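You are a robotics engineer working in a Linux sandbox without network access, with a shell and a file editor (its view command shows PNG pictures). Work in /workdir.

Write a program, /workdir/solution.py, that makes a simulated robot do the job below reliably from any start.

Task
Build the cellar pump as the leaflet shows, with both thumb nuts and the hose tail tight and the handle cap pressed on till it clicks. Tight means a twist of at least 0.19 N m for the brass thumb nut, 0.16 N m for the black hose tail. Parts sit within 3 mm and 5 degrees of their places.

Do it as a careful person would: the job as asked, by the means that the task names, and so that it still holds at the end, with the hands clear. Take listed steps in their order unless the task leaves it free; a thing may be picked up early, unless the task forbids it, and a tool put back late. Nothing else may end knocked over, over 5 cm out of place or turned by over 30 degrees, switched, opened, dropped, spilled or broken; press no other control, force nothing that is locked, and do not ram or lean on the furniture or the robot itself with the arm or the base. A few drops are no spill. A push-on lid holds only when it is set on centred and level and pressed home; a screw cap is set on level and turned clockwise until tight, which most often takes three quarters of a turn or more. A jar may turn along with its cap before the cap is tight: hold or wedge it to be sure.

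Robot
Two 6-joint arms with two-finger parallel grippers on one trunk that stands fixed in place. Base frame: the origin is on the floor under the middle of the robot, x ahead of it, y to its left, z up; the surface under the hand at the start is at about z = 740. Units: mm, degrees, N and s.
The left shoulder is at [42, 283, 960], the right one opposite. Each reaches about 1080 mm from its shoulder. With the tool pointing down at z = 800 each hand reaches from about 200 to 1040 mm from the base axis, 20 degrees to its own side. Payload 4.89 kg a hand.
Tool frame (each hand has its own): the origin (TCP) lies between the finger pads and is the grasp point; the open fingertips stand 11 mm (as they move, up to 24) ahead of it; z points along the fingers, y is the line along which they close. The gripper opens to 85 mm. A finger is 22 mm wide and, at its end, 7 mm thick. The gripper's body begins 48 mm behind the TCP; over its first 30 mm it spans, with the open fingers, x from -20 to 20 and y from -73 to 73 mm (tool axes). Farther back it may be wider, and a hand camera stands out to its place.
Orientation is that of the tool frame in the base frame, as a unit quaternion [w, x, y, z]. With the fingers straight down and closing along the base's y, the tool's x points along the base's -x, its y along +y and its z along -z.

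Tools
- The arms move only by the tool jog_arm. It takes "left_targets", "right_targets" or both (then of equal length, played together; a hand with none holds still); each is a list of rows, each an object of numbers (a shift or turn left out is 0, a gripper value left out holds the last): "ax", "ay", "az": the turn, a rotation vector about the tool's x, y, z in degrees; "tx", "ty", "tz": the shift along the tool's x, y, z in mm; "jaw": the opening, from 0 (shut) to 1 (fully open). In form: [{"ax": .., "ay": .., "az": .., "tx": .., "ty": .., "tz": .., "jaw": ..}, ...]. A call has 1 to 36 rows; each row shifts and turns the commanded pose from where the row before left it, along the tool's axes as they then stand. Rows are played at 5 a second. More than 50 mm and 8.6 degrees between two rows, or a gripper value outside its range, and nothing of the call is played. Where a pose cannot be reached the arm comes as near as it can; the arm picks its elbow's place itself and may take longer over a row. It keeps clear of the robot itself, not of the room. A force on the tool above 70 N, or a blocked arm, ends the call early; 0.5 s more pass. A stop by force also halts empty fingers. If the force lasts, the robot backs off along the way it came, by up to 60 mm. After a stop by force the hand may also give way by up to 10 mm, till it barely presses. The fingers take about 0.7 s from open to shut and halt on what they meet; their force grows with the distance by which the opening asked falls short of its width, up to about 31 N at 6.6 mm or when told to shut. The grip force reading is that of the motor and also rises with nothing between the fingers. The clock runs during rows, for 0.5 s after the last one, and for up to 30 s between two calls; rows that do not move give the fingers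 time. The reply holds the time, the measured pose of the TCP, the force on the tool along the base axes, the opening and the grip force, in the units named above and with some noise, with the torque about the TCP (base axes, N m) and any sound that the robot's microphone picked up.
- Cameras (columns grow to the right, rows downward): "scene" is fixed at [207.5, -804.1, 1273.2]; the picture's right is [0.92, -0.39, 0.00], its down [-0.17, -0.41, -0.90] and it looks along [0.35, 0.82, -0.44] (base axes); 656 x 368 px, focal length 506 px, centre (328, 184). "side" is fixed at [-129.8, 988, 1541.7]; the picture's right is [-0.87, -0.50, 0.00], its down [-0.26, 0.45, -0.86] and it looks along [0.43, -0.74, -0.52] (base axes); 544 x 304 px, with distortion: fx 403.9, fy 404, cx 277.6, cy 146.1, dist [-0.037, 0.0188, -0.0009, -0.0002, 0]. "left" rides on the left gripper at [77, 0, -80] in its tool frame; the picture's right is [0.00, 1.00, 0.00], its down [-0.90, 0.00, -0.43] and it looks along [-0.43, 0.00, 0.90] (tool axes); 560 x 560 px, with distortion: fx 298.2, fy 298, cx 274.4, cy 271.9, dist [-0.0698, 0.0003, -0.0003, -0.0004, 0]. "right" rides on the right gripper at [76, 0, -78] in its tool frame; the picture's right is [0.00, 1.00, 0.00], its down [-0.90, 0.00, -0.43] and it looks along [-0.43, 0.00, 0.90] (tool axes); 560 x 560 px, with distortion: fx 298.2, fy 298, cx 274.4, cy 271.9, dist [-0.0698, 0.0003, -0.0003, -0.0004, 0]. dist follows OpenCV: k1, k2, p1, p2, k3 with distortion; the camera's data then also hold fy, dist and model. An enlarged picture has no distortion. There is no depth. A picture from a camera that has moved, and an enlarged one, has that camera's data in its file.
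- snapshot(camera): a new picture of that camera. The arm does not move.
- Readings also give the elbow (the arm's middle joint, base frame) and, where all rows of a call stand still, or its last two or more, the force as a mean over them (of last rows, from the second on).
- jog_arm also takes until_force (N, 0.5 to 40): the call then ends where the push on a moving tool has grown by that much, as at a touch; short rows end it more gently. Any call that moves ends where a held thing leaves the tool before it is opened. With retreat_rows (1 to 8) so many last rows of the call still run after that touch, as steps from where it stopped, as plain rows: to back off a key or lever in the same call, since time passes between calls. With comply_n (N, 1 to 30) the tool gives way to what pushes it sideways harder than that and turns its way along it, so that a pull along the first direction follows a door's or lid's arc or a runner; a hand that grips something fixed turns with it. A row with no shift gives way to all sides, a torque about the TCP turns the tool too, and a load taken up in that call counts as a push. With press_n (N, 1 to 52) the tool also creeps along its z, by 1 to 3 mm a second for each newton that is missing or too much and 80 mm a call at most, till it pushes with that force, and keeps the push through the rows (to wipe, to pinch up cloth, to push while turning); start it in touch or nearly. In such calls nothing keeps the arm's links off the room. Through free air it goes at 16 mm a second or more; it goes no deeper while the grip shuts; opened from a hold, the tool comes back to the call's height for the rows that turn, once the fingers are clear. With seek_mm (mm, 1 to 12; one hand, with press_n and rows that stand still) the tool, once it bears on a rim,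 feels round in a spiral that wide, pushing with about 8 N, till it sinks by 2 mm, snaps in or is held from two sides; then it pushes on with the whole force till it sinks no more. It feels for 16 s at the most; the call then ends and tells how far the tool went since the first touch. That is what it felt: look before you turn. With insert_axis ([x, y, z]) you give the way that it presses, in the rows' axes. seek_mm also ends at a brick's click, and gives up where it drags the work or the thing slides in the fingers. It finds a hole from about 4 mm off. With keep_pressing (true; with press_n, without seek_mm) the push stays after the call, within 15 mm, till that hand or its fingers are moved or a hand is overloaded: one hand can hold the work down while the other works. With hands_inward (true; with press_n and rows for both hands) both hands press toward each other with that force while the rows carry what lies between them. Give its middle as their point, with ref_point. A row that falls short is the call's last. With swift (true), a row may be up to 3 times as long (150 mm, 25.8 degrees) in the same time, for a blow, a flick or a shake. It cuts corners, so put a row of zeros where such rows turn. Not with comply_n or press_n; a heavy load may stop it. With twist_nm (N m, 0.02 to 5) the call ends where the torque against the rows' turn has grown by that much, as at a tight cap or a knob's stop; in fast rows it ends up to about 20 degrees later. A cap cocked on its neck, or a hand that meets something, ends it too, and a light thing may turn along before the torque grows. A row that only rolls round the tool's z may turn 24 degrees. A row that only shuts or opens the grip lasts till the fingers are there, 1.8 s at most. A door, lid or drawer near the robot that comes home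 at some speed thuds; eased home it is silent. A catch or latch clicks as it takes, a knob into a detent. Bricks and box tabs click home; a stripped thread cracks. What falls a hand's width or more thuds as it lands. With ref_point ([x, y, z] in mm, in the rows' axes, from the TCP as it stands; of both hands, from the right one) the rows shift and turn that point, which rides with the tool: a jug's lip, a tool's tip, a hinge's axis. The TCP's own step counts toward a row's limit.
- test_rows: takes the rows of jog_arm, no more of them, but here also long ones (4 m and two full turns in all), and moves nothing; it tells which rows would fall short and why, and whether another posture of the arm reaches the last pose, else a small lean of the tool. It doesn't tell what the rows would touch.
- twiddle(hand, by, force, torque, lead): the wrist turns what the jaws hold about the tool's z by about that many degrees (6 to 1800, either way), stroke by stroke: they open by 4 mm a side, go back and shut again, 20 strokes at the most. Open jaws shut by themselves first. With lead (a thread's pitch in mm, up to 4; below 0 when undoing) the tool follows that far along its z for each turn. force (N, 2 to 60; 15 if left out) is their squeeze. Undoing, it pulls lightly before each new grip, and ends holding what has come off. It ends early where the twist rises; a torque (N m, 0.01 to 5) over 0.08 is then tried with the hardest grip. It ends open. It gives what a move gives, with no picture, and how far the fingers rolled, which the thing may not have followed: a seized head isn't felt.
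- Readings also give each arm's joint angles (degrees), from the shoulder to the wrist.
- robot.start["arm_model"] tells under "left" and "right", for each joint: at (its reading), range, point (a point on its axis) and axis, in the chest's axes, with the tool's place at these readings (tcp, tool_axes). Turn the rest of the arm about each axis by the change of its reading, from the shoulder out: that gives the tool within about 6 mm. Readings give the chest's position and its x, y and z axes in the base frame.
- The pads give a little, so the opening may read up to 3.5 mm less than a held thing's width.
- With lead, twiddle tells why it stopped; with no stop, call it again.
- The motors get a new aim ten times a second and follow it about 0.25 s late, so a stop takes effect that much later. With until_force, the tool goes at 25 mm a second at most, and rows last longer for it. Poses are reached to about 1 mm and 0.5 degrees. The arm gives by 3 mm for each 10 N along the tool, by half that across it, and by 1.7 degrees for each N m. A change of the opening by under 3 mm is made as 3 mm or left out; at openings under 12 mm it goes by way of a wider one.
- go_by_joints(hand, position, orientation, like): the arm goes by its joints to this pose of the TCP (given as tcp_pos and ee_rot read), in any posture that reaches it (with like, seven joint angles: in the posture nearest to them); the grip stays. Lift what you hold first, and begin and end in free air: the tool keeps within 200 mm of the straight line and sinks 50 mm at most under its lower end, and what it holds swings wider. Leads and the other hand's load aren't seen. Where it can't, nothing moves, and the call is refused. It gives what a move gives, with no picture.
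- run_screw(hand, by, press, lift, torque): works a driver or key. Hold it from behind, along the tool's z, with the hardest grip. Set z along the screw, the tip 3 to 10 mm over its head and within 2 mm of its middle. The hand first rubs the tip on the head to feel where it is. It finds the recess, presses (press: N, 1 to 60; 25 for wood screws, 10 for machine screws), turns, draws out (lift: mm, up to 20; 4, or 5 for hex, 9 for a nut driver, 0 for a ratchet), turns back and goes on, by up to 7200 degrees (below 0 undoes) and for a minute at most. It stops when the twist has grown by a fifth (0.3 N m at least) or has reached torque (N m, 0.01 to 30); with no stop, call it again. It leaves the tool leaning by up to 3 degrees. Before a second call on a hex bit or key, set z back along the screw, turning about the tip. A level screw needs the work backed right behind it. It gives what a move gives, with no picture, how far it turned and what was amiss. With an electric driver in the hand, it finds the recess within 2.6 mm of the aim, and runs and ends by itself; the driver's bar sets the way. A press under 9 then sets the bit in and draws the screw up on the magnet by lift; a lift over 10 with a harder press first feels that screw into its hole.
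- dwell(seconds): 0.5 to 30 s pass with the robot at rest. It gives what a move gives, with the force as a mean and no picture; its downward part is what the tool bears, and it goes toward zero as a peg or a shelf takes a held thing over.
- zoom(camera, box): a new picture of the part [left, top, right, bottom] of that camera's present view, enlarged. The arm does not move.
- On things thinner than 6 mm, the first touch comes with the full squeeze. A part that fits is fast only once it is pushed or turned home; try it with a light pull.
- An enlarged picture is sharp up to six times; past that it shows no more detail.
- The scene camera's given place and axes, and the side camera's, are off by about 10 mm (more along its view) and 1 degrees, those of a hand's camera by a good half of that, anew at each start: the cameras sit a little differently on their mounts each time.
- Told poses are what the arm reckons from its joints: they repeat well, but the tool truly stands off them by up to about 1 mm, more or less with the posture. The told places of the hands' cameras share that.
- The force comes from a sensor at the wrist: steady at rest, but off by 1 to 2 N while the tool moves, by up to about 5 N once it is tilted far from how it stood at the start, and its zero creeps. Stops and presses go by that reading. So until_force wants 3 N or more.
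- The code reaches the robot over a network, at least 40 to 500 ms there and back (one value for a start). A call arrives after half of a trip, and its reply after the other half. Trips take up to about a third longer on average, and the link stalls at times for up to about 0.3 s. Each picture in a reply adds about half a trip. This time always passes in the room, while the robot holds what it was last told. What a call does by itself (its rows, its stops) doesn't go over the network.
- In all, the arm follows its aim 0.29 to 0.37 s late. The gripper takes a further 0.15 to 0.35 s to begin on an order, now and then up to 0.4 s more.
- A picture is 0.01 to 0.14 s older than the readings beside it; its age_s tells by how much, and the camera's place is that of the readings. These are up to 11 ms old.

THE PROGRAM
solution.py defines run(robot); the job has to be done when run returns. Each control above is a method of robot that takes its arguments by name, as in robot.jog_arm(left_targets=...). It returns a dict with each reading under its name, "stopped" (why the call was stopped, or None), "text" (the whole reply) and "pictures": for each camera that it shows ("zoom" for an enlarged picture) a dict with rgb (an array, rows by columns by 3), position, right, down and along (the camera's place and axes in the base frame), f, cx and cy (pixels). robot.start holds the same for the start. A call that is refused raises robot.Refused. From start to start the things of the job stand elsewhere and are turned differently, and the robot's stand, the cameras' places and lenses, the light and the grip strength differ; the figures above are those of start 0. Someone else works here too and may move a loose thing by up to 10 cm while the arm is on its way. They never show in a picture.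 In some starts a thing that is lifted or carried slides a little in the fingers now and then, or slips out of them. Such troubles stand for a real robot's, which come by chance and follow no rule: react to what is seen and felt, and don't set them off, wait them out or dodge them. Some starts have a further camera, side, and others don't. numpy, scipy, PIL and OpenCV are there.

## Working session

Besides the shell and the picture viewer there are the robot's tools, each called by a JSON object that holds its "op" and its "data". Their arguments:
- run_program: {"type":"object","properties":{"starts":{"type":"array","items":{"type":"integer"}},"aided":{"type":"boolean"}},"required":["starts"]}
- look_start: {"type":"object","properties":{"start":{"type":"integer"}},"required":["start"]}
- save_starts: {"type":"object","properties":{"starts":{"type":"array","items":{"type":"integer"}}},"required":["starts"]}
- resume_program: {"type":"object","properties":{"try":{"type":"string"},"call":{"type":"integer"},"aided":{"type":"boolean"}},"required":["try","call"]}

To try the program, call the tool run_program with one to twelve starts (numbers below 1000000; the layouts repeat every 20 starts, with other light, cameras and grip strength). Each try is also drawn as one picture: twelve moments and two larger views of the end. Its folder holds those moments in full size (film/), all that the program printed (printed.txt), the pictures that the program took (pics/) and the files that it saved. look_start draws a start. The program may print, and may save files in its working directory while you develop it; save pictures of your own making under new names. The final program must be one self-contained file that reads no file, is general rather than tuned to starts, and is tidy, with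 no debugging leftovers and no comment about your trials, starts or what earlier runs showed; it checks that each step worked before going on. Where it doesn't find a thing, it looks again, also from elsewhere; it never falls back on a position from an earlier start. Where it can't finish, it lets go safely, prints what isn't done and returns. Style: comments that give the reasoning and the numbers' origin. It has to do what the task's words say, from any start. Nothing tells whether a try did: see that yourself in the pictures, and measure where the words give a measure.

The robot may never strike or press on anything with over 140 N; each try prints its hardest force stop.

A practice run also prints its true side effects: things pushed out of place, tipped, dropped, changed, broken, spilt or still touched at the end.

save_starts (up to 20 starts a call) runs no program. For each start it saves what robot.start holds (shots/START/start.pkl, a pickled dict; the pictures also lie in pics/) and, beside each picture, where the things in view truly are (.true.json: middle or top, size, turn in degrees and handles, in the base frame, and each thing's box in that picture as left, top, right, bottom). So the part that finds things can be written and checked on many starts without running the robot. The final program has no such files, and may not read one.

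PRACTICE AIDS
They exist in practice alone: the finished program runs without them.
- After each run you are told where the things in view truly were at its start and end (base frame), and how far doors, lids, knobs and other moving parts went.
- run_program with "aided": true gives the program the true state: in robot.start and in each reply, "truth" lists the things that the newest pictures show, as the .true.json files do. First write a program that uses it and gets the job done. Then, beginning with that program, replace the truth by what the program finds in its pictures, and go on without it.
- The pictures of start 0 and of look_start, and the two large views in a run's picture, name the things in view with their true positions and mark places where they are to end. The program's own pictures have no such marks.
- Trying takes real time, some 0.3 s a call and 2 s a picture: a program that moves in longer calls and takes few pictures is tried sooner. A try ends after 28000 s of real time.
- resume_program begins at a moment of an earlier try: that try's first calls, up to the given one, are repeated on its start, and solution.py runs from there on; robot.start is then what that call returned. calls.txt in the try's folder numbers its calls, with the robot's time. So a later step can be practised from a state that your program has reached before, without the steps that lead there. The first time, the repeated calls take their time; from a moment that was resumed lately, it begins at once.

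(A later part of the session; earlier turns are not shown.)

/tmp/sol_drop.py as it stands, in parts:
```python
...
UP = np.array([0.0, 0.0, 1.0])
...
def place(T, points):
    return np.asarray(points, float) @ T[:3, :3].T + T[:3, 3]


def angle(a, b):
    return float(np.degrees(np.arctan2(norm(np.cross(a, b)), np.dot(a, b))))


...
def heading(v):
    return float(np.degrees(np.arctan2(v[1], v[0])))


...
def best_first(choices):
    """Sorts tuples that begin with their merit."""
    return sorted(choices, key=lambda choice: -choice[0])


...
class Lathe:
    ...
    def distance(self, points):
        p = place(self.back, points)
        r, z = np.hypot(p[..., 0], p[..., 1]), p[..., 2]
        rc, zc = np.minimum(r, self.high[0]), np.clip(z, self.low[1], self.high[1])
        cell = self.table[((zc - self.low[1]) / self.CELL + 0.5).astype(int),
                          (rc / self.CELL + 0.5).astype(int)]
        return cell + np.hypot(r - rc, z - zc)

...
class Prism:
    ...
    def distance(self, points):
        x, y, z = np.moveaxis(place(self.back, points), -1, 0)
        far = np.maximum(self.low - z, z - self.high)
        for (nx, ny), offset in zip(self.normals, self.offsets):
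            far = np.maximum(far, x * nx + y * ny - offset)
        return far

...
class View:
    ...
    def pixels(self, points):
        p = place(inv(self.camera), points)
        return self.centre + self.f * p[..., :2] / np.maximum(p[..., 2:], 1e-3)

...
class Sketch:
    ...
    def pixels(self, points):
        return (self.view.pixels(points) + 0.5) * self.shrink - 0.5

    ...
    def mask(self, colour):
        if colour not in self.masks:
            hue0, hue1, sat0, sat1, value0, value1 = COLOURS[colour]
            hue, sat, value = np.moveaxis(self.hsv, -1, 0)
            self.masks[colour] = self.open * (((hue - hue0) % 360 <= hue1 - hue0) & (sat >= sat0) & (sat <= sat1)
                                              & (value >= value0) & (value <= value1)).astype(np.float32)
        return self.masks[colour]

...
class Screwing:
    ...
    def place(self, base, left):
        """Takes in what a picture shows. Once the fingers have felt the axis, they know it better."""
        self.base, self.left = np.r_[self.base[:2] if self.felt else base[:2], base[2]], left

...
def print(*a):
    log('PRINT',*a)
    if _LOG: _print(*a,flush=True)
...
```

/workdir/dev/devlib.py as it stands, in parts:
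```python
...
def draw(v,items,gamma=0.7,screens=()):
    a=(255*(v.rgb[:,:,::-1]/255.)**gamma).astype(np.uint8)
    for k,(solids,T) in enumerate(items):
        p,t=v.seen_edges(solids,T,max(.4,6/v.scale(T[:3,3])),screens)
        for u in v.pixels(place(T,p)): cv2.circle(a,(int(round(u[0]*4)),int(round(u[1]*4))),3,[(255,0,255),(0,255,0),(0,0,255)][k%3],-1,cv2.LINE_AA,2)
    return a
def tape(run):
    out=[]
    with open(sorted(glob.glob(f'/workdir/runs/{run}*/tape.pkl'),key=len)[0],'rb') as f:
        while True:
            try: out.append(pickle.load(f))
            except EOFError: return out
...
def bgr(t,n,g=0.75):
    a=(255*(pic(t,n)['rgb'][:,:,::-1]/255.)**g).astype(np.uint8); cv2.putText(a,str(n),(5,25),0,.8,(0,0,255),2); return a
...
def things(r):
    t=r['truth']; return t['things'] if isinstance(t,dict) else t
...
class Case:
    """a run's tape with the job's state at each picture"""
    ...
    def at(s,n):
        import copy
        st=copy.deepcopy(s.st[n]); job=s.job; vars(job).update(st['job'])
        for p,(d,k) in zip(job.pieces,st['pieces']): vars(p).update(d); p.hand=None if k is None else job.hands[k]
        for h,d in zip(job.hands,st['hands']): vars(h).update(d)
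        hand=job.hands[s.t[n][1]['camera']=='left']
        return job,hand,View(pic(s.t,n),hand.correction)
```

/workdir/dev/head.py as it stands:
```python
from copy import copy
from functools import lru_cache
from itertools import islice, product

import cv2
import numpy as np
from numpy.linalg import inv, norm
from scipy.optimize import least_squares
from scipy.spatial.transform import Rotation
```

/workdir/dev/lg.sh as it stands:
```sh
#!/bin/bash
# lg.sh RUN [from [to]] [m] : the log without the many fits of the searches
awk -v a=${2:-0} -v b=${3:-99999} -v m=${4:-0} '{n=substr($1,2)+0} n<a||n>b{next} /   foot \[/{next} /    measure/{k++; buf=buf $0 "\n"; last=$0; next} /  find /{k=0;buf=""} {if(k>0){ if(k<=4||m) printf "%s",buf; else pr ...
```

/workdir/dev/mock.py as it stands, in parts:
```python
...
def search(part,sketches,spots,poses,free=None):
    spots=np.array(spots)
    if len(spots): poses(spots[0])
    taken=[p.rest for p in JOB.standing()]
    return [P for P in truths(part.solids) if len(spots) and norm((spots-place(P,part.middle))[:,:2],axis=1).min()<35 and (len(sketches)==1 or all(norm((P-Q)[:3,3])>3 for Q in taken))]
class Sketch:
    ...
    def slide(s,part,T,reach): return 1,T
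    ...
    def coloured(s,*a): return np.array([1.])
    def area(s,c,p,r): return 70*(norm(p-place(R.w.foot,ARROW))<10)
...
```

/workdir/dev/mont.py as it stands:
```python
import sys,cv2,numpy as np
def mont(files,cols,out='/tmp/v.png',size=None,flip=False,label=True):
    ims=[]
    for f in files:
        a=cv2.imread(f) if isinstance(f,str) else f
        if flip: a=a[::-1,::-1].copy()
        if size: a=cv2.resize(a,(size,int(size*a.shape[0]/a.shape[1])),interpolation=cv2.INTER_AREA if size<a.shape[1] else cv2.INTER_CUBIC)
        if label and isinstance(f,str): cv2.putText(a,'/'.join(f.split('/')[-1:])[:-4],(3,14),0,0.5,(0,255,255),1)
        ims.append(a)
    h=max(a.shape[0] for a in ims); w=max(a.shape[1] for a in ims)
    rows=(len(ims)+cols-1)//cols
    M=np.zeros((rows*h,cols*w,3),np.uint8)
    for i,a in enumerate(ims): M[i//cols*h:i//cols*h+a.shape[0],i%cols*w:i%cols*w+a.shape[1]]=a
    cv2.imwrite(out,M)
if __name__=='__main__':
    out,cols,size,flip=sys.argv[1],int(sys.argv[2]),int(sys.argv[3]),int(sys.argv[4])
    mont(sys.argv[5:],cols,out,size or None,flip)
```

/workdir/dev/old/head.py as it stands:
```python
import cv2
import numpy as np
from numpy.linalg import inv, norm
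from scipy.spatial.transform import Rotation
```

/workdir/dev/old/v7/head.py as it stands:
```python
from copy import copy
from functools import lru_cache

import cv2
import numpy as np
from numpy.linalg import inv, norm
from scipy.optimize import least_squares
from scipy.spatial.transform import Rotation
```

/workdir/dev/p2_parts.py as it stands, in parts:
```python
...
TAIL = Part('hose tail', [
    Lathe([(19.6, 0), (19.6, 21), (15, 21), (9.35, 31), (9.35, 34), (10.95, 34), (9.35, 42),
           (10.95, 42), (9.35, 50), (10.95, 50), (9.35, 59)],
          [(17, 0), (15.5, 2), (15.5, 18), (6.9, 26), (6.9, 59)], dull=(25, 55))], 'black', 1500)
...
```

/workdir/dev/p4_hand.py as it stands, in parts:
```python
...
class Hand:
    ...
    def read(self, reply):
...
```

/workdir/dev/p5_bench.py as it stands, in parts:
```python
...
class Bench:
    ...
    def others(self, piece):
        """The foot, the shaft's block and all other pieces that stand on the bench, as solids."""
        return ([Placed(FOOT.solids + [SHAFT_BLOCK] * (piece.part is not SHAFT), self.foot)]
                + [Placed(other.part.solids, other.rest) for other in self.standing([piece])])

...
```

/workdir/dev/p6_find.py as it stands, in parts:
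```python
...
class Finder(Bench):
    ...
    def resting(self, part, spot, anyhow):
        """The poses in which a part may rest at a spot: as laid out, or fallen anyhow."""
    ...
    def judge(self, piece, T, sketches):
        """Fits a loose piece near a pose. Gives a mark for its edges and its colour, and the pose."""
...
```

```bash
cd /workdir; cat runs/025_start39/log.txt | cut -c1-420 | grep -v "^#[0-9]* [0-9]*s *\(measure\|survey\)"
```

```text
#243 0s   sits thumb nut 0.64 [ 0.13  0.07 -0.1 ] [ 0.23 -0.49 -0.  ]
#244 593s   spun [709.9 -61.  843.7] [-0.1 -0.7  0. ] 0.02 26.0
#244 593s PRINT brisk yaw 51.6 nut (-100.0, [-90.0], 823.0) tq 0.02 F [-0.1 -0.7  0. ] gap 26.0 z 843.7 None
#245 602s   spun [710.1 -60.6 843.3] [ 3.3 -0.2 -0.1] 0.14 25.6
#245 602s PRINT brisk yaw 51.7 nut (164.0, [-90.0], 823.0) tq 0.14 F [ 3.3 -0.2 -0.1] gap 25.6 z 843.3 None
#247 606s PRINT mid yaw 90.4 nut (164.0, [-90.0], 823.0) tq 0.03 F [ 0.1 -0.1 -0.5] gap 25.2 z 843.4 None
#248 607s PRINT push yaw 90.4 nut (164.0, [-90.0], 823.0) tq -0.01 F [-0.1 -0.1  2.1] gap 25.2 z 843.4 None
#249 608s PRINT push yaw 90.4 nut (164.0, [-90.0], 823.0) tq -0.01 F [-1.   0.5  5.4] gap 25.2 z 843.4 None
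#250 609s PRINT push yaw 90.4 nut (164.0, [-90.0], 823.0) tq 0.01 F [-0.9  0.9  7.6] gap 25.2 z 843.3 None
#251 610s PRINT push yaw 90.4 nut (164.0, [-90.0], 823.0) tq -0.02 F [-2.1  1.6 11.6] gap 25.2 z 843.3 None
#252 611s PRINT push yaw 90.4 nut (164.0, [-90.0], 823.0) tq -0.03 F [-2.6  1.3 13. ] gap 25.2 z 843.2 None
#255 617s PRINT saw grip 0 yaw 105.3 nut (164.0, [-90.0], 823.0) tq 0.02 F [-0.8 -0.3 -0.4] gap 26.0 z 842.3 None
#256 618s PRINT saw yaw 103.7 nut (163.0, [-90.0], 823.0) tq 0.14 F [-0.3 -0.8 -0.4] gap 26.0 z 842.3 None
#257 619s PRINT saw yaw 101.8 nut (163.0, [-90.0], 823.0) tq 0.1 F [ 0.3 -0.3 -0.6] gap 26.0 z 842.3 None
#258 620s PRINT saw yaw 99.8 nut (163.0, [-90.0], 823.0) tq 0.11 F [ 0.2 -0.3 -0.3] gap 26.0 z 842.3 None
#259 621s PRINT saw yaw 97.9 nut (163.0, [-90.0], 823.0) tq 0.09 F [-0.1 -0.1 -0.6] gap 26.0 z 842.3 None
#260 622s PRINT saw yaw 95.5 nut (163.0, [-90.0], 823.0) tq 0.08 F [-0.2 -0.7 -0.3] gap 25.6 z 842.3 None
#261 622s PRINT saw yaw 93.4 nut (163.0, [-90.0], 823.0) tq 0.07 F [-0.1 -0.2 -0.5] gap 25.6 z 842.3 None
#262 623s PRINT saw yaw 91.3 nut (163.0, [-90.0], 823.0) tq 0.02 F [-0.4  0.2 -0.4] gap 25.6 z 842.3 None
#263 624s PRINT saw yaw 89.6 nut (163.0, [-90.0], 823.0) tq 0.15 F [-0.3  0.  -0.5] gap 25.2 z 842.3 None
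#264 625s PRINT saw yaw 87.7 nut (162.0, [-90.0], 823.0) tq 0.15 F [ 0.  -0.2 -0.4] gap 25.2 z 842.3 None
#265 626s PRINT saw yaw 85.8 nut (162.0, [-90.0], 823.0) tq 0.17 F [-0.3 -0.5 -0.6] gap 25.2 z 842.3 None
#266 627s PRINT saw yaw 83.8 nut (161.0, [-90.0], 823.0) tq 0.18 F [-0.5 -0.3 -0.6] gap 25.2 z 842.3 None
#267 628s PRINT saw yaw 81.9 nut (160.0, [-90.0], 823.0) tq 0.22 F [-0.7 -0.2 -0.1] gap 25.2 z 842.3 None
#268 629s PRINT saw yaw 79.9 nut (159.0, [-90.0], 823.0) tq 0.24 F [-0.2 -0.2 -0.6] gap 25.6 z 842.3 None
#269 630s PRINT saw yaw 78.0 nut (158.0, [-90.0], 823.0) tq 0.2 F [ 0.2 -0.5 -0.7] gap 25.6 z 842.3 None
#270 631s PRINT saw yaw 75.9 nut (157.0, [-90.0], 823.0) tq 0.21 F [ 0.1 -0.2 -0.8] gap 25.6 z 842.3 None
#271 632s PRINT saw yaw 73.9 nut (156.0, [-90.0], 823.0) tq 0.18 F [ 0.4 -0.5 -0.6] gap 25.6 z 842.3 None
#273 636s PRINT deep yaw 90.0 nut (156.0, [-90.0], 823.0) tq 0.01 F [ 0.1  0.  -0.4] gap 32.0 z 838.9 None
#275 639s PRINT saw grip -4.5 yaw 105.4 nut (156.0, [-90.0], 823.0) tq 0.01 F [-0.9 -0.8 -0.7] gap 25.6 z 839.2 None
#276 640s PRINT saw yaw 103.6 nut (156.0, [-90.0], 823.0) tq 0.19 F [-0.1 -0.1 -0.5] gap 25.6 z 839.2 None
#277 641s PRINT saw yaw 101.9 nut (155.0, [-90.0], 823.0) tq 0.18 F [-0.1 -0.4 -0.3] gap 25.6 z 839.2 None
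#278 642s PRINT saw yaw 99.9 nut (155.0, [-90.0], 823.0) tq 0.17 F [-0.1 -0.5 -0.6] gap 25.6 z 839.2 None
#279 643s PRINT saw yaw 97.6 nut (154.0, [-90.0], 823.0) tq 0.18 F [ 0.2 -0.5 -0.5] gap 26.0 z 839.2 None
#280 644s PRINT saw yaw 95.8 nut (154.0, [-90.0], 823.0) tq 0.16 F [ 0.2 -0.1 -0.7] gap 26.0 z 839.2 None
#281 644s PRINT saw yaw 93.6 nut (154.0, [-90.0], 823.0) tq 0.14 F [ 0.1 -0.2 -0.8] gap 26.0 z 839.2 None
#282 646s PRINT saw yaw 91.7 nut (154.0, [-90.0], 823.0) tq 0.1 F [ 0.1 -0.3 -0.7] gap 26.0 z 839.1 None
#283 646s PRINT saw yaw 89.5 nut (154.0, [-90.0], 823.0) tq 0.1 F [ 0.  -0.3 -0.5] gap 25.6 z 839.1 None
#284 647s PRINT saw yaw 87.6 nut (154.0, [-90.0], 823.0) tq 0.09 F [ 0.1 -0.8 -0.9] gap 25.6 z 839.1 None
#285 648s PRINT saw yaw 85.5 nut (154.0, [-90.0], 823.0) tq 0.08 F [-0.2 -0.4 -0.6] gap 25.6 z 839.1 None
#286 649s PRINT saw yaw 83.4 nut (154.0, [-90.0], 823.0) tq 0.03 F [-0.1 -0.3 -0.7] gap 25.6 z 839.1 None
#287 650s PRINT saw yaw 81.5 nut (154.0, [-90.0], 823.0) tq 0.1 F [ 0.  -0.6 -0.6] gap 25.2 z 839.1 None
#288 651s PRINT saw yaw 79.7 nut (154.0, [-90.0], 823.0) tq 0.16 F [-0.1 -0.2 -0.7] gap 25.2 z 839.1 None
#289 652s PRINT saw yaw 78.0 nut (153.0, [-90.0], 823.0) tq 0.16 F [-0.2 -0.5 -0.5] gap 24.8 z 839.1 None
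#290 653s PRINT saw yaw 75.7 nut (153.0, [-90.0], 823.0) tq 0.22 F [-0.5 -0.7 -0.2] gap 25.2 z 839.1 None
#291 654s PRINT saw yaw 74.0 nut (152.0, [-90.0], 823.0) tq 0.2 F [ 0.1 -0.3 -0.4] gap 25.2 z 839.1 None
#293 657s PRINT before yaw 89.6 nut (152.0, [-90.0], 823.0) tq -0.01 F [ 0.1 -0.1 -0.8] gap 31.2 z 843.5 None
#294 673s        ~ twiddle fingers rolled: 1.0 | strokes: 2 | stopped: the twist at the wrist rose to the torque asked for
#294 673s PRINT twiddle 30 0.19 yaw 75.8 nut (152.0, [-90.0], 823.0) tq -0.01 F [ 0.2 -0.4 -1. ] gap 39.6 z 843.8 the twist at the wrist rose to the torque asked for
#295 675s PRINT before yaw 90.3 nut (152.0, [-90.0], 823.0) tq 0.0 F [-0.1 -0.6 -0.8] gap 31.6 z 844.0 None
#296 681s        ~ twiddle fingers rolled: 30.0 | strokes: 1
#296 681s PRINT twiddle 30 0.3 yaw 60.4 nut (151.0, [-90.0], 823.0) tq -0.02 F [ 0.3 -0.2 -0.9] gap 39.2 z 844.0 None
#296 681s PRINT sim 681 cpu 1 calls 296
```

```bash
cd /workdir; dev/lg.sh 023_start36 254 340 | grep -vE "^#[0-9]* [0-9]*s +(measure|survey)" | cut -c1-200; dev/lg.sh 023_start36 40 84 | grep -E "find|PRINT" | cut -c1-160
```

```text
#254 716s sits valve poppet 0.55 [-1.08 0.03 -1.07] [ 0.15 0.17 -0. ]
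#254 716s #### checkpoint 9 cpu 99.3 real 1444
#257 724s find hose tail 0.39 (array([-57.16, 212.49, 28.88]), 67)
#257 724s grip across [((40.2), 'left', array([899.44, 12.29, 785.42, -0.29, -23.27, 179.28]), 38.5)] of 20
#259 734s find hose tail 0.24 (array([-57.32, 191.06, 10.54]), 90)
#259 734s PRINT With the hose tail: the hose tail is not where it was.
#265 742s find hose tail 0.34 (array([-61.73, 213.08, 30.11]), 61)
#268 753s find hose tail 0.46 (array([-58.19, 218.26, 27.85]), 66)
#268 753s grip across [((40.2), 'left', array([905.15, 13.32, 784.09, -0.32, -24.01, 179.24]), 38.5)] of 20
#270 763s find hose tail 0.24 (array([-50.44, 209.04, 16.28]), 101)
#270 763s PRINT With the hose tail: the hose tail is not where it was.
#276 772s find hose tail 0.22 (array([-62.21, 213.09, 30.36]), 61)
#276 772s find hose tail 0.12 (array([82.08, 13.33, 30.82]), 59)
#276 772s find hose tail 0.42 (array([-41.92, 1.57, 78.38]), 105)
#279 793s find hose tail 0.55 (array([-31.79, 5.37, 77.73]), 96)
#279 793s grip across [((18.4), 'right', array([ 739.63, -5.19, 849.75, 4.08, 22.34, -148.58]), 38.5)] of 2
#282 806s find hose tail 0.2 (array([-46.65, 25.8 , 79.39]), 90)
#282 806s PRINT With the hose tail: the hose tail is not where it was.
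#288 815s find hose tail 0.22 (array([-61.96, 212.93, 30.48]), 61)
#288 815s find hose tail 0.57 (array([-621.12, 173.76, 19.76]), 52)
#288 815s grip across [((41.1), 'left', array([885.03, 550.91, 772.63, 38.12, -0.38, -90.57]), 38.5)] of 20
#291 833s find hose tail 0.48 (array([-648.46, 188.94, 16.68]), 70)
#291 833s grip across [((43.5), 'left', array([900.52, 580.62, 774.52, 20.02, -0.01, -90.04]), 38.5)] of 20
#293 840s find hose tail 0.44 (array([-661.97, 214.02, 8.24]), 104)
#293 840s grip across [((44.1), 'left', array([925.65, 632.48, 777.98, 14.39, -0. , 89.99]), 38.5)] of 20
#295 850s find hose tail 0.32 (array([-647.33, 186.17, 17.33]), 70)
#295 850s PRINT With the hose tail: the hose tail is not where it was.
#301 858s find hose tail 0.04 (array([ -0.6 , -65.77, 87.6 ]), 2)
#301 858s find hose tail 0.24 (array([-61.96, 213.25, 29.89]), 61)
#301 858s find hose tail 0.44 (array([43.09, 1.43, 79.08]), 105)
#304 877s find hose tail 0.17 (array([ 28.42, -42.13, 49.6 ]), 90)
#304 877s PRINT With the hose tail: the hose tail is not where it was.
#310 886s find hose tail 0.19 (array([77.52, 15.89, 20.33]), 86)
#310 886s find hose tail 0.24 (array([-62.3 , 213.47, 29.73]), 61)
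#310 886s find hose tail 0.31 (array([-42.23, 1.56, 78.4 ]), 105)
#313 908s find hose tail 0.54 (array([-31.81, 5.62, 77.66]), 96)
#313 908s grip across [((18.9), 'right', array([ 739.89, -5.18, 849.67, 4.08, 22.36, -148.61]), 38.5)] of 2
#316 921s find hose tail 0.19 (array([-46.49, 25.84, 79.39]), 90)
#316 921s PRINT With the hose tail: the hose tail is not where it was.
#322 930s find hose tail 0.23 (array([-62.07, 213.11, 29.6 ]), 61)
#322 930s find hose tail 0.23 (array([-62.09, 213.09, 29.64]), 61)
#322 930s find hose tail 0.28 (array([43.29, 1.49, 78.83]), 105)
#325 952s find hose tail 0.17 (array([43.34, -9.29, 48.82]), 96)
#325 952s PRINT With the hose tail: the hose tail is not where it was.
#331 962s find hose tail 0.18 (array([77.37, 15.73, 19.69]), 86)
#331 962s find hose tail 0.22 (array([-61.76, 213.55, 29.23]), 61)
#331 962s find hose tail 0.21 (array([42.95, 1.56, 78.79]), 105)
#334 984s find hose tail 0.44 (array([-57.44, 218.21, 27.83]), 66)
#334 984s grip across [((40.2), 'left', array([905.09, 12.56, 784.03, -0.32, -24.1 , 179.24]), 38.5)] of 20
#336 994s find hose tail 0.24 (array([-50.2 , 209.1 , 16.26]), 101)
#336 994s PRINT With the hose tail: the hose tail is not where it was.
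#337 999s PRINT Stopped, as the hose tail failed 8 times. Not done: hose tail, handle cap
#338 1003s PRINT sim 1003 cpu 243 calls 338
#44 80s find casing 0.65 (array([-291.86, -18.99, 21.82]), 0)
#44 80s find motor 0.49 (array([297.96, 122.97, 44.02]), 0)
#44 80s find handle cap 0.54 (array([174.31, 161.51, 21.02]), 0)
#44 80s find impeller 0.56 (array([188.68, 79.5 , 21.35]), 0)
#44 80s find hose tail 0.47 (array([-62.12, 213.63, 29.77]), 61)
#44 80s find sealing ring 0.73 (array([-150.31, 131.48, 12.99]), 0)
#44 80s find strainer ring 0.65 (array([-164.56, -128.71, 6.3 ]), 20)
#44 80s find thumb nut 0.72 (array([-76.15, 90.61, 7.84]), 0)
#44 80s find thumb nut 0.71 (array([90.58, 91.17, 7.82]), 0)
#44 80s find valve poppet 0.33 (array([ 266.49, -100.44, 14.55]), 0)
#47 117s find strainer ring 0.77 (array([-164.19, -127.77, 6.13]), 21)
#61 148s find casing 0.74 (array([-291.77, -19.05, 21.29]), 0)
#63 155s PRINT With the casing: the casing has moved.
#69 161s find casing 0.64 (array([-229.81, -41.38, 21.82]), 0)
#72 189s find casing 0.76 (array([-229.77, -40.81, 21.24]), 0)
```

```bash
cd /workdir; python3 - <<'EOF'
exec(open('/workdir/dev/devlib.py').read())
t=tape('023_start36'); prev={}
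for n,(name,kw,r) in enumerate(t):
    if 'truth' not in r: continue
    for x in things(r):
        if x['name'] in('black hose tail','yellow pump casing'):
            c=(tuple(x['centre']),x['yaw'],x['tilt']); p=prev.get(x['name'])
            if p is None or norm(np.array(p[0])-c[0])>4: print(n,r.get('t'),x['name'],c); prev[x['name']]=c
print([n for n in range(254,len(t)) if t[n][0]=='zoom'])
EOF
```

```text
0 0.0 yellow pump casing ((715.0, 241.0, 774.0), 74.0, 0)
0 0.0 black hose tail ((691.0, -388.0, 769.0), 163.0, 104)
21 39.3 black hose tail ((624.0, -454.0, 757.0), 51.0, 105)
22 41.3 black hose tail ((596.0, -459.0, 757.0), 174.0, 104)
62 155.2 yellow pump casing ((692.0, 176.0, 774.0), 68.0, 0)
76 208.0 yellow pump casing ((686.0, -45.0, 867.0), -90.0, 0)
78 209.9 yellow pump casing ((686.0, -45.0, 858.0), -90.0, 0)
81 219.6 yellow pump casing ((687.0, -45.0, 804.0), -90.0, 0)
[254, 257, 259, 262, 263, 264, 265, 268, 270, 273, 274, 275, 276, 279, 282, 285, 286, 287, 288, 291, 293, 295, 298, 299, 300, 301, 304, 307, 308, 309, 310, 313, 316, 319, 320, 321, 322, 325, 328, 329, 330, 331, 334, 336]
```

```bash
cd /workdir; python3 - <<'EOF'
exec(open('/workdir/dev/devlib.py').read())
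c=Case('023_start36'); t=c.t
ims=[]
for n in (41,42,43,44,262,263,264,265):
    job,hand,v=c.at(n); a=bgr(t,n)
    u=v.pixels(np.array([596,-459,757.])); print(n,u,v.size); cv2.circle(a,(int(u[0]),int(u[1])),40,(0,255,0),2)
    u=v.pixels(place(job.foot,[-62,213,30])); cv2.circle(a,(int(u[0]),int(u[1])),40,(255,0,255),2)
    ims.append(a)
mont(ims,4,size=480)
print(job.foot)
EOF
```

```text
41 [256.18 188.98] [560 560]
42 [-139.11  193.65] [560 560]
43 [-299.49  185.62] [560 560]
44 [-685.06  190.3 ] [560 560]
262 [252.52 189.73] [560 560]
263 [-142.73  194.4 ] [560 560]
264 [-301.08  184.88] [560 560]
265 [-686.57  189.62] [560 560]
[[ -0.     1.     0.   709.79]
 [ -1.    -0.     0.   -44.58]
 [  0.     0.     1.   752.4 ]
 [  0.     0.     0.     1.  ]]
```

View /tmp/v.png

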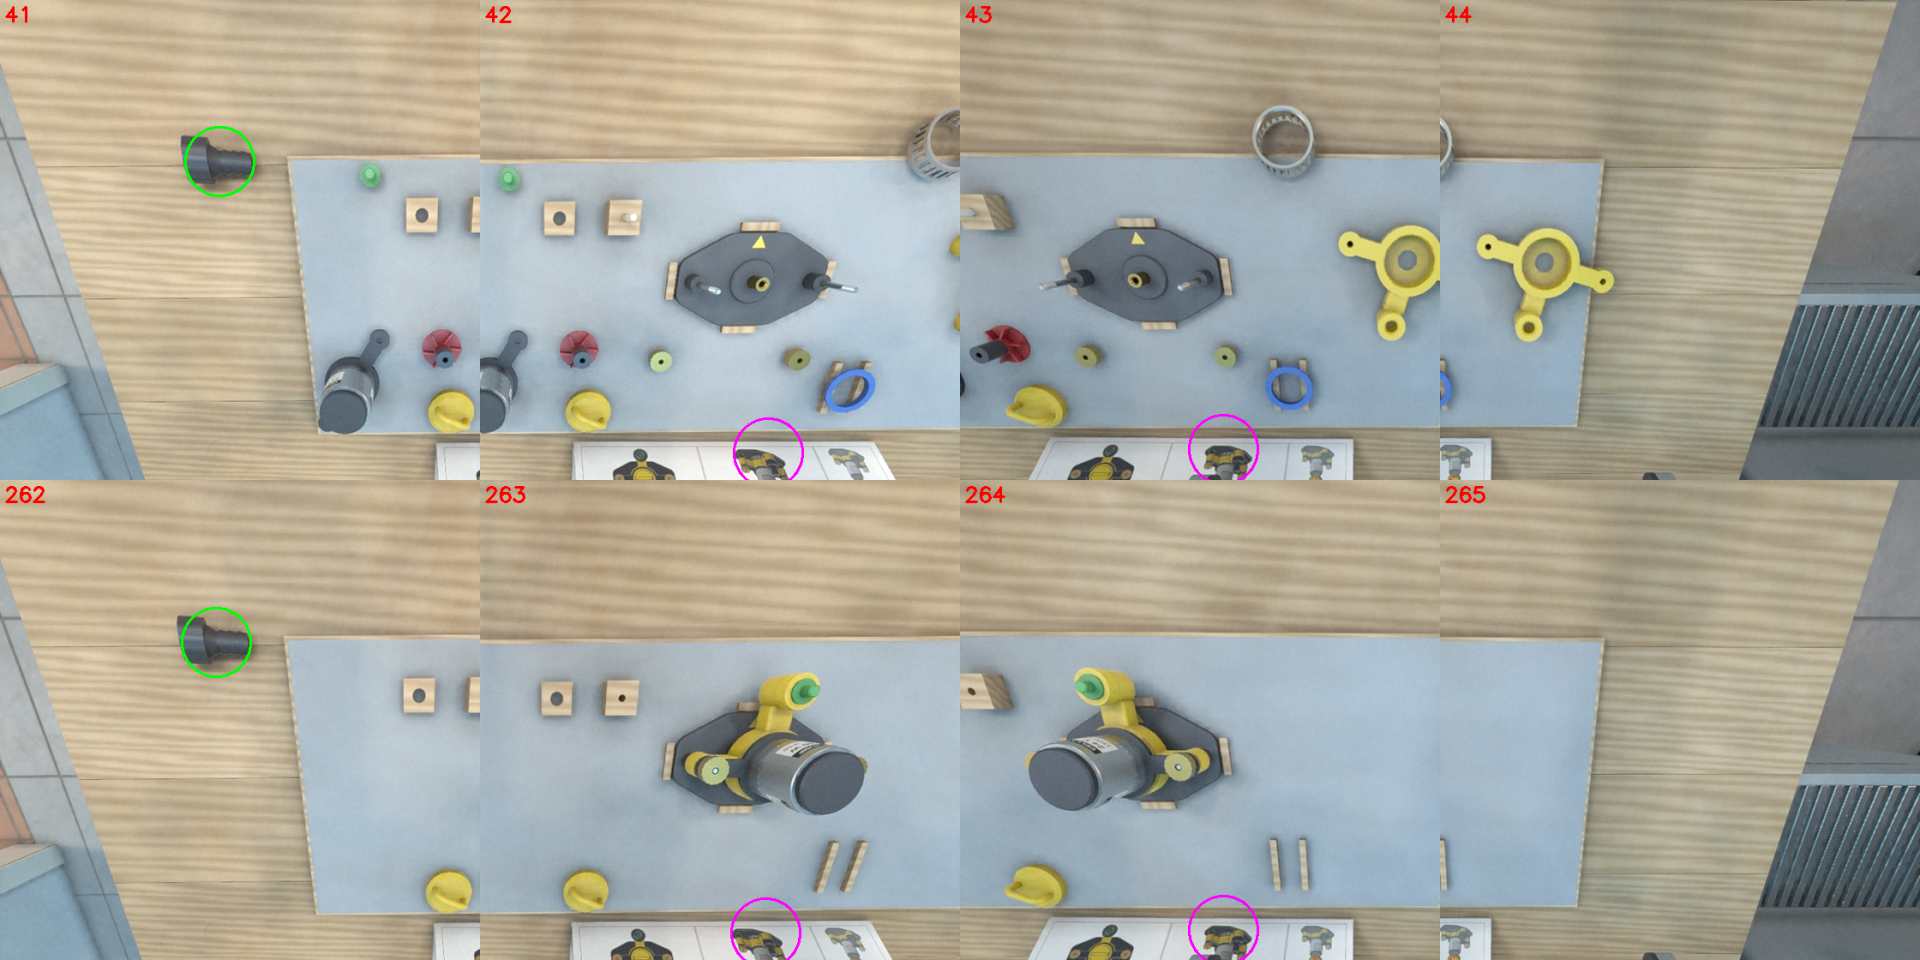

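```bash
cd /workdir; cat > /tmp/t1.py <<'EOF'
exec(open('/workdir/dev/devlib.py').read())
c=Case('023_start36'); t=c.t
sk=[]
for n in (41,42,43,44):
    job,hand,v=c.at(n); sk.append(Sketch(v,hand))
tail=job.steps[10]; true=np.array([596,-459,757.])
s=sk[0]; print('area',s.area('black',true,20+TAIL.radius/2), TAIL.share*TAIL.area/4, 'shrink',s.shrink)
spot=place(job.foot,(400,-120,15))
res=best_first([s.slide(TAIL,T,20) for T in job.resting(TAIL,spot,False)])
for m,T in res[:8]: print(round(float(m),3),place(T,TAIL.middle),round(angle(T[:3,2],UP)),round(heading(T[:3,2])),s.coloured(TAIL,T).item())
for m,T in res[:3]: print(job.judge(tail,T,sk)[0])
spots = place(job.foot, [(x, y, 15) for x in range(-600, 601, 40) for y in range(-400, 201, 40)])
for T in search(TAIL,sk,spots[distance(job.others(tail), spots) > TAIL.radius - 40],lambda sp:job.resting(TAIL,sp,False)): print('search',place(T,TAIL.middle),[round(float(x.slide(TAIL,T,2)[0]),3) for x in sk])
u=s.pixels(true).astype(int); sl=np.s_[u[1]-50:u[1]+50,u[0]-50:u[0]+50]
a=draw(s.view,[(TAIL.solids,res[0][1])]); U=s.view.pixels(true).astype(int)
mont([a[U[1]-70:U[1]+70,U[0]-70:U[0]+70],(s.smooth[sl][...,::-1]*255).astype(np.uint8),np.dstack([s.mask('black')[sl]*255]*3).astype(np.uint8),np.dstack([np.clip(s.maps.max(0)[sl]*400,0,255)]*3).astype(np.uint8)],4,size=420)
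print(s.hsv[u[1],u[0]-12])
EOF
python3 /tmp/t1.py 2>&1 | grep -v "    measure"
```

```text
area 2801.788743567204 300.0 shrink 1.0
0.441 [ 595.78 -459.    758.41] 108 90 1.0
0.331 [ 595.77 -455.61  760.  ] 90 90 1.0
0.263 [ 591.47 -458.13  758.41] 108 75 1.0
0.26 [ 581.65 -447.86  760.  ] 90 180 0.8578947186470032
0.249 [ 601.6  -458.49  758.41] 108 105 1.0
0.245 [ 600.57 -452.29  768.84] 68 90 1.0
0.225 [ 603.03 -453.69  760.  ] 90 105 1.0
0.219 [ 583.02 -453.07  760.  ] 90 -165 0.9236841797828674
0.43828109519669306
0.44099725593955963
0.4522522961651584
search [ 595.78 -459.    758.41] [0.459, 0.0, 0.0, 0.0]
search [585.44 132.25 781.9 ] [0.0, 0.005, 0.372, 0.035]
search [688.51 -21.21 772.  ] [0.0, 0.101, 0.199, 0.0]
search [576.02 128.15 779.57] [0.0, 0.014, 0.325, 0.007]
[210.     0.1    0.32]
```

View /tmp/v.png

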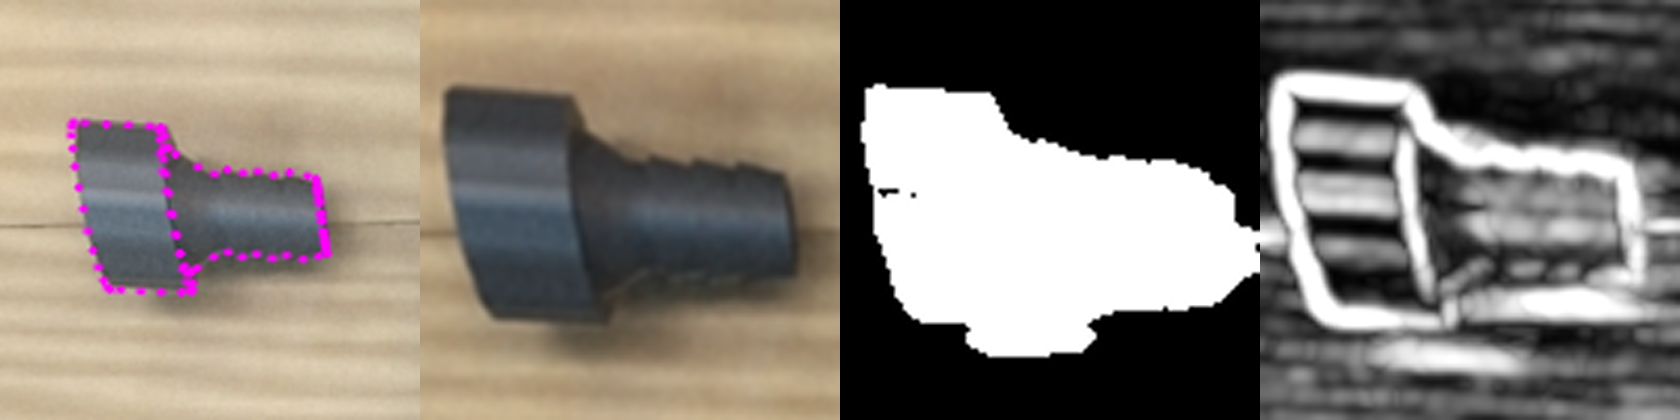

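```bash
cd /workdir; cat dev/t_find.py; cat dev/t_detect.py; ls runs/*/states.pkl; for r in runs/02[0-3]*/ runs/01[6-9]*/; do echo $r $(grep -m 12 " find " $r/log.txt | awk '{for(i=1;i<=NF;i++) if($i ~ /^0\.[0-9]+$/){printf "%s:%s ", $(i-1), $i; break}}'); done
```

```text
"""overview and close looks of recorded runs with the present code: t_find.py RUN FIRST_OVERVIEW [close looks n:piece ...]"""
exec(open('/workdir/dev/devlib.py').read())
def log(*a): pass
def err(c,p,T,n=0):
    if T is None: return 'NONE'
    m=place(T,p.part.middle+[0,-23.5*(p.part is CASING),0]); th=[x for k in (n,0) for x in things(c.t[k][2]) if x['name']==NAMES[p.name]] if 'truth' in c.t[0][2] else []
    if not th: return str(m)
    x=min(th,key=lambda x:norm(x['centre']-m)); e=norm(x['centre']-m)
    return f"e{e:.0f}{'!!!' if e>8 else ''} t{angle(T[:3,2],UP):.0f}/{x['tilt']}"
c=Case(sys.argv[1]); n0=int(sys.argv[2])
if n0:
    sk=[]
    for n in range(n0,n0+4):
        job,hand,v=c.at(n); sk.append(Sketch(v,hand))
    out=[]
    for p in job.loose(): p.rest=p.last_seen=None
    for p in sorted(job.loose(),key=lambda p:-p.part.area):
        t0=time.process_time(); T=p.rest=job.find_again(p,sk,False); dt=time.process_time()-t0
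        out.append(f"{p.name[:6]} {job.judge(p,T,sk)[0] if T is not None else 0:.2f} {err(c,p,T)} {dt:.0f}s")
    print(sys.argv[1],' | '.join(out),flush=True)
for a in sys.argv[3:]:
    n,k=map(int,a.split(':')); job,hand,v=c.at(n); p=job.pieces[k]; t0=time.process_time()
    m,T=job.find(p,[Sketch(v,hand)],[place(p.rest,p.part.middle)],p.last_seen is not None,[p.rest])
    print('  ',n,p.name,round(m,2),err(c,p,T,n),place(inv(job.foot),T[:3,3]),round(time.process_time()-t0,1))
exec(open('/workdir/dev/devlib.py').read())
V=len(sys.argv)>2
def log(*a):
    if V: print(*[round(float(x),2) if isinstance(x,(float,np.floating)) else x for x in a])
ims=[]
for k in map(int,sys.argv[1].split(',')):
    t=tape(f'015_start{k}')
    job=Finder(robot_of(t))
    for h in job.hands: h.read(t[1][2])
    th=things(t[0][2]); f=[x for x in th if x['name']=='pump foot'][0]; true=shift(*f['centre'][:2],752)@turn(z=-90)
    views=[View(pic(t,n)) for n in (2,3,10,11)]
    job.overview=lambda x,y:[Sketch(v,job.hands[i//2]) for i,v in enumerate(views)]
    t0=time.process_time(); job.find_foot(); foot=job.foot; print('==',k,'foot',(foot[:3,3]-true[:3,3]),rotvec(foot@inv(true)),round(time.process_time()-t0,1))
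    job.foot=true
    for a,b in ((1,0),(2,3)):   # stand-in for the calibration
        T,s=fit(FOOT.solids,true,[views[a]],8,(8,.3)); T,s=fit(FOOT.solids,T,[views[a]],2,(8,.3))
        d=shift(*true[:3,3]-T[:3,3])
        for v in (views[a],views[b]): v.camera=d@v.camera
    sk=job.overview(0,0)
    out=[]
    for p in sorted(job.pieces,key=lambda p:-p.part.area):
        t0=time.process_time(); T=p.rest=job.find_again(p,sk,False); dt=time.process_time()-t0
        if T is None: out.append(f'{p.name[:6]} NONE {dt:.0f}s'); continue
        s=job.judge(p,T,sk)[0]
        c=place(T,p.part.middle+[0,-23.5*(p.part is CASING),0]); x=min([x for x in th if x['name']==NAMES[p.name]],key=lambda x:norm(x['centre']-c))
        e=norm(x['centre']-c); out.append(f"{p.name[:6]} {s:.2f} e{e:.0f}{'!!!' if e>10 else ''} t{angle(T[:3,2],UP):.0f}/{x['tilt']} {dt:.0f}s")
    print(' | '.join(out),flush=True)
    ims+=[draw(v,[(p.part.solids,p.rest) for p in job.standing()],1) for v in views]
mont(ims[:8],4,size=480)
runs/016_start0/states.pkl
runs/016_start10/states.pkl
runs/016_start19/states.pkl
runs/016_start3/states.pkl
runs/017_start0/states.pkl
runs/017_start10/states.pkl
runs/017_start19/states.pkl
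runs/017_start3/states.pkl
runs/018_start1/states.pkl
runs/018_start11/states.pkl
runs/018_start13/states.pkl
runs/018_start16/states.pkl
runs/018_start19/states.pkl
runs/018_start2/states.pkl
runs/018_start3/states.pkl
runs/018_start5/states.pkl
runs/019_start1/states.pkl
runs/019_start11/states.pkl
runs/019_start16/states.pkl
runs/019_start2/states.pkl
runs/020_start1/states.pkl
runs/020_start13/states.pkl
runs/020_start16/states.pkl
runs/020_start3/states.pkl
runs/021_start24/states.pkl
runs/021_start26/states.pkl
runs/021_start27/states.pkl
runs/021_start28/states.pkl
runs/022_start6/states.pkl
runs/022_start7/states.pkl
runs/022_start8/states.pkl
runs/022_start9/states.pkl
runs/023_start30/states.pkl
runs/023_start32/states.pkl
runs/023_start36/states.pkl
runs/023_start39/states.pkl
runs/024_start39/states.pkl
runs/025_start39/states.pkl
runs/020_start1/ casing:0.63 motor:0.48 cap:0.52 impeller:0.61 tail:0.53 ring:0.79 ring:0.74 nut:0.68 nut:0.63 poppet:0.29 ring:0.82 casing:0.76
runs/020_start13/ casing:0.65 motor:0.49 cap:0.57 impeller:0.6 tail:0.74 ring:0.73 ring:0.62 nut:0.6 nut:0.58 poppet:0.5 ring:0.73 casing:0.72
runs/020_start16/ casing:0.68 motor:0.48 cap:0.51 impeller:0.6 tail:0.4 ring:0.63 ring:0.64 nut:0.72 nut:0.64 poppet:0.37 ring:0.77 casing:0.75
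runs/020_start3/ casing:0.7 motor:0.51 cap:0.54 impeller:0.61 tail:0.63 ring:0.72 ring:0.71 nut:0.88 nut:0.74 poppet:0.33 ring:0.84 casing:0.78
runs/021_start24/ casing:0.74 motor:0.5 cap:0.6 impeller:0.59 tail:0.69 ring:0.71 ring:0.7 nut:0.74 nut:0.66 poppet:0.38 ring:0.84 casing:0.81
runs/021_start26/ casing:0.7 motor:0.53 cap:0.59 impeller:0.55 tail:0.57 ring:0.72 ring:0.75 nut:0.77 nut:0.66 poppet:0.52 ring:0.84 casing:0.75
runs/021_start27/ casing:0.6 motor:0.53 cap:0.53 impeller:0.61 tail:0.58 ring:0.68 ring:0.71 nut:0.76 nut:0.69 poppet:0.48 ring:0.77 casing:0.75
runs/021_start28/ casing:0.69 motor:0.46 cap:0.58 impeller:0.68 tail:0.56 ring:0.74 ring:0.75 nut:0.67 nut:0.65 poppet:0.39 ring:0.74 casing:0.74
runs/022_start6/ casing:0.66 motor:0.51 cap:0.57 impeller:0.6 tail:0.65 ring:0.7 ring:0.74 nut:0.73 nut:0.71 poppet:0.49 ring:0.76 ring:0.72
runs/022_start7/ casing:0.67 motor:0.5 cap:0.61 impeller:0.62 tail:0.58 ring:0.75 ring:0.72 nut:0.76 nut:0.66 poppet:0.48 ring:0.82 ring:0.72
runs/022_start8/ casing:0.7 motor:0.5 cap:0.64 impeller:0.67 tail:0.58 ring:0.72 ring:0.74 nut:0.7 nut:0.68 poppet:0.36 ring:0.75 ring:0.75
runs/022_start9/ casing:0.7 motor:0.5 cap:0.64 impeller:0.61 tail:0.59 ring:0.73 ring:0.72 nut:0.76 nut:0.73 poppet:0.34 ring:0.78 ring:0.71
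runs/023_start30/ casing:0.67 motor:0.47 cap:0.56 impeller:0.63 tail:0.57 ring:0.67 ring:0.68 nut:0.67 nut:0.59 poppet:0.27 ring:0.81 casing:0.77
runs/023_start32/ casing:0.59 motor:0.55 cap:0.56 impeller:0.56 tail:0.48 ring:0.68 ring:0.74 nut:0.74 nut:0.64 poppet:0.48 ring:0.75 casing:0.72
runs/023_start36/ casing:0.65 motor:0.49 cap:0.54 impeller:0.56 tail:0.47 ring:0.73 ring:0.65 nut:0.72 nut:0.71 poppet:0.33 ring:0.77 casing:0.74
runs/023_start39/ casing:0.67 motor:0.51 cap:0.6 impeller:0.61 tail:0.23 ring:0.7 ring:0.7 nut:0.76 nut:0.7 poppet:0.5 ring:0.86 casing:0.77
runs/016_start0/ casing:0.67 motor:0.54 cap:0.56 impeller:0.57 tail:0.47 ring:0.75 ring:0.73 nut:0.93 nut:0.93 poppet:0.56 ring:0.43 ring:0.74
runs/016_start10/ casing:0.66 motor:0.45 cap:0.57 impeller:0.59 tail:0.24 ring:0.76 ring:0.62 nut:0.64 nut:0.6 poppet:0.26 casing:0.77 poppet:0.39
runs/016_start19/ casing:0.68 motor:0.47 cap:0.63 impeller:0.64 tail:0.27 ring:0.75 ring:0.67 nut:0.7 nut:0.68 poppet:0.47 casing:0.73 casing:0.68
runs/016_start3/ casing:0.71 motor:0.52 cap:0.61 impeller:0.62 tail:0.51 ring:0.79 ring:0.71 nut:0.89 nut:0.75 poppet:0.49 casing:0.78 ring:0.88
runs/017_start0/ casing:0.67 motor:0.54 cap:0.56 impeller:0.58 tail:0.46 ring:0.76 ring:0.73 nut:0.88 nut:0.66 poppet:0.53 ring:0.75 casing:0.76
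runs/017_start10/ casing:0.66 motor:0.45 cap:0.58 impeller:0.59 tail:0.41 ring:0.71 ring:0.63 nut:0.64 nut:0.61 poppet:0.26 ring:0.8 casing:0.77
runs/017_start19/ casing:0.68 motor:0.47 cap:0.6 impeller:0.61 tail:0.36 ring:0.76 ring:0.69 nut:0.72 nut:0.84 poppet:0.47 ring:0.83 casing:0.73
runs/017_start3/ casing:0.68 motor:0.52 cap:0.59 impeller:0.62 tail:0.53 ring:0.73 ring:0.71 nut:0.89 nut:0.73 poppet:0.41 ring:0.84 casing:0.78
runs/018_start1/ casing:0.64 motor:0.49 cap:0.57 impeller:0.63 tail:0.54 ring:0.76 ring:0.74 nut:0.71 nut:0.88 poppet:0.28 ring:0.82 casing:0.75
runs/018_start11/ casing:0.67 motor:0.51 cap:0.58 impeller:0.68 tail:0.53 ring:0.7 ring:0.68 nut:0.65 nut:0.63 poppet:0.46 ring:0.78 casing:0.78
runs/018_start13/ casing:0.7 motor:0.5 cap:0.6 impeller:0.66 tail:0.74 ring:0.76 ring:0.62 nut:0.65 nut:0.6 poppet:0.51 ring:0.74 casing:0.72
runs/018_start16/ casing:0.67 motor:0.47 cap:0.52 impeller:0.56 tail:0.46 ring:0.73 ring:0.63 nut:0.72 nut:0.64 poppet:0.38 ring:0.78 casing:0.75
runs/018_start19/ casing:0.68 motor:0.47 cap:0.6 impeller:0.63 tail:0.51 ring:0.72 ring:0.71 nut:0.83 nut:0.72 poppet:0.44 ring:0.82 casing:0.73
runs/018_start2/ casing:0.68 motor:0.51 cap:0.64 impeller:0.63 tail:0.62 ring:0.72 ring:0.72 nut:0.75 nut:0.71 poppet:0.37 ring:0.8 casing:0.79
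runs/018_start3/ casing:0.69 motor:0.52 cap:0.6 impeller:0.62 tail:0.64 ring:0.74 ring:0.69 nut:0.81 nut:0.73 poppet:0.4 ring:0.84 casing:0.78
runs/018_start5/ casing:0.67 motor:0.54 cap:0.56 impeller:0.6 tail:0.6 ring:0.68 ring:0.64 nut:0.75 nut:0.68 poppet:0.47 ring:0.75 casing:0.78
runs/019_start1/ casing:0.64 motor:0.48 cap:0.52 impeller:0.62 tail:0.53 ring:0.79 ring:0.74 nut:0.71 nut:0.59 poppet:0.29 ring:0.83 casing:0.76
runs/019_start11/ casing:0.69 motor:0.5 cap:0.62 impeller:0.67 tail:0.55 ring:0.74 ring:0.67 nut:0.73 nut:0.72 poppet:0.39 ring:0.78 casing:0.78
runs/019_start16/ casing:0.68 motor:0.47 cap:0.51 impeller:0.59 tail:0.43 ring:0.62 ring:0.63 nut:0.73 nut:0.66 poppet:0.41 ring:0.76 casing:0.75
runs/019_start2/ casing:0.67 motor:0.5 cap:0.57 impeller:0.64 tail:0.64 ring:0.8 ring:0.73 nut:0.77 nut:0.7 poppet:0.38 ring:0.8 casing:0.79
```

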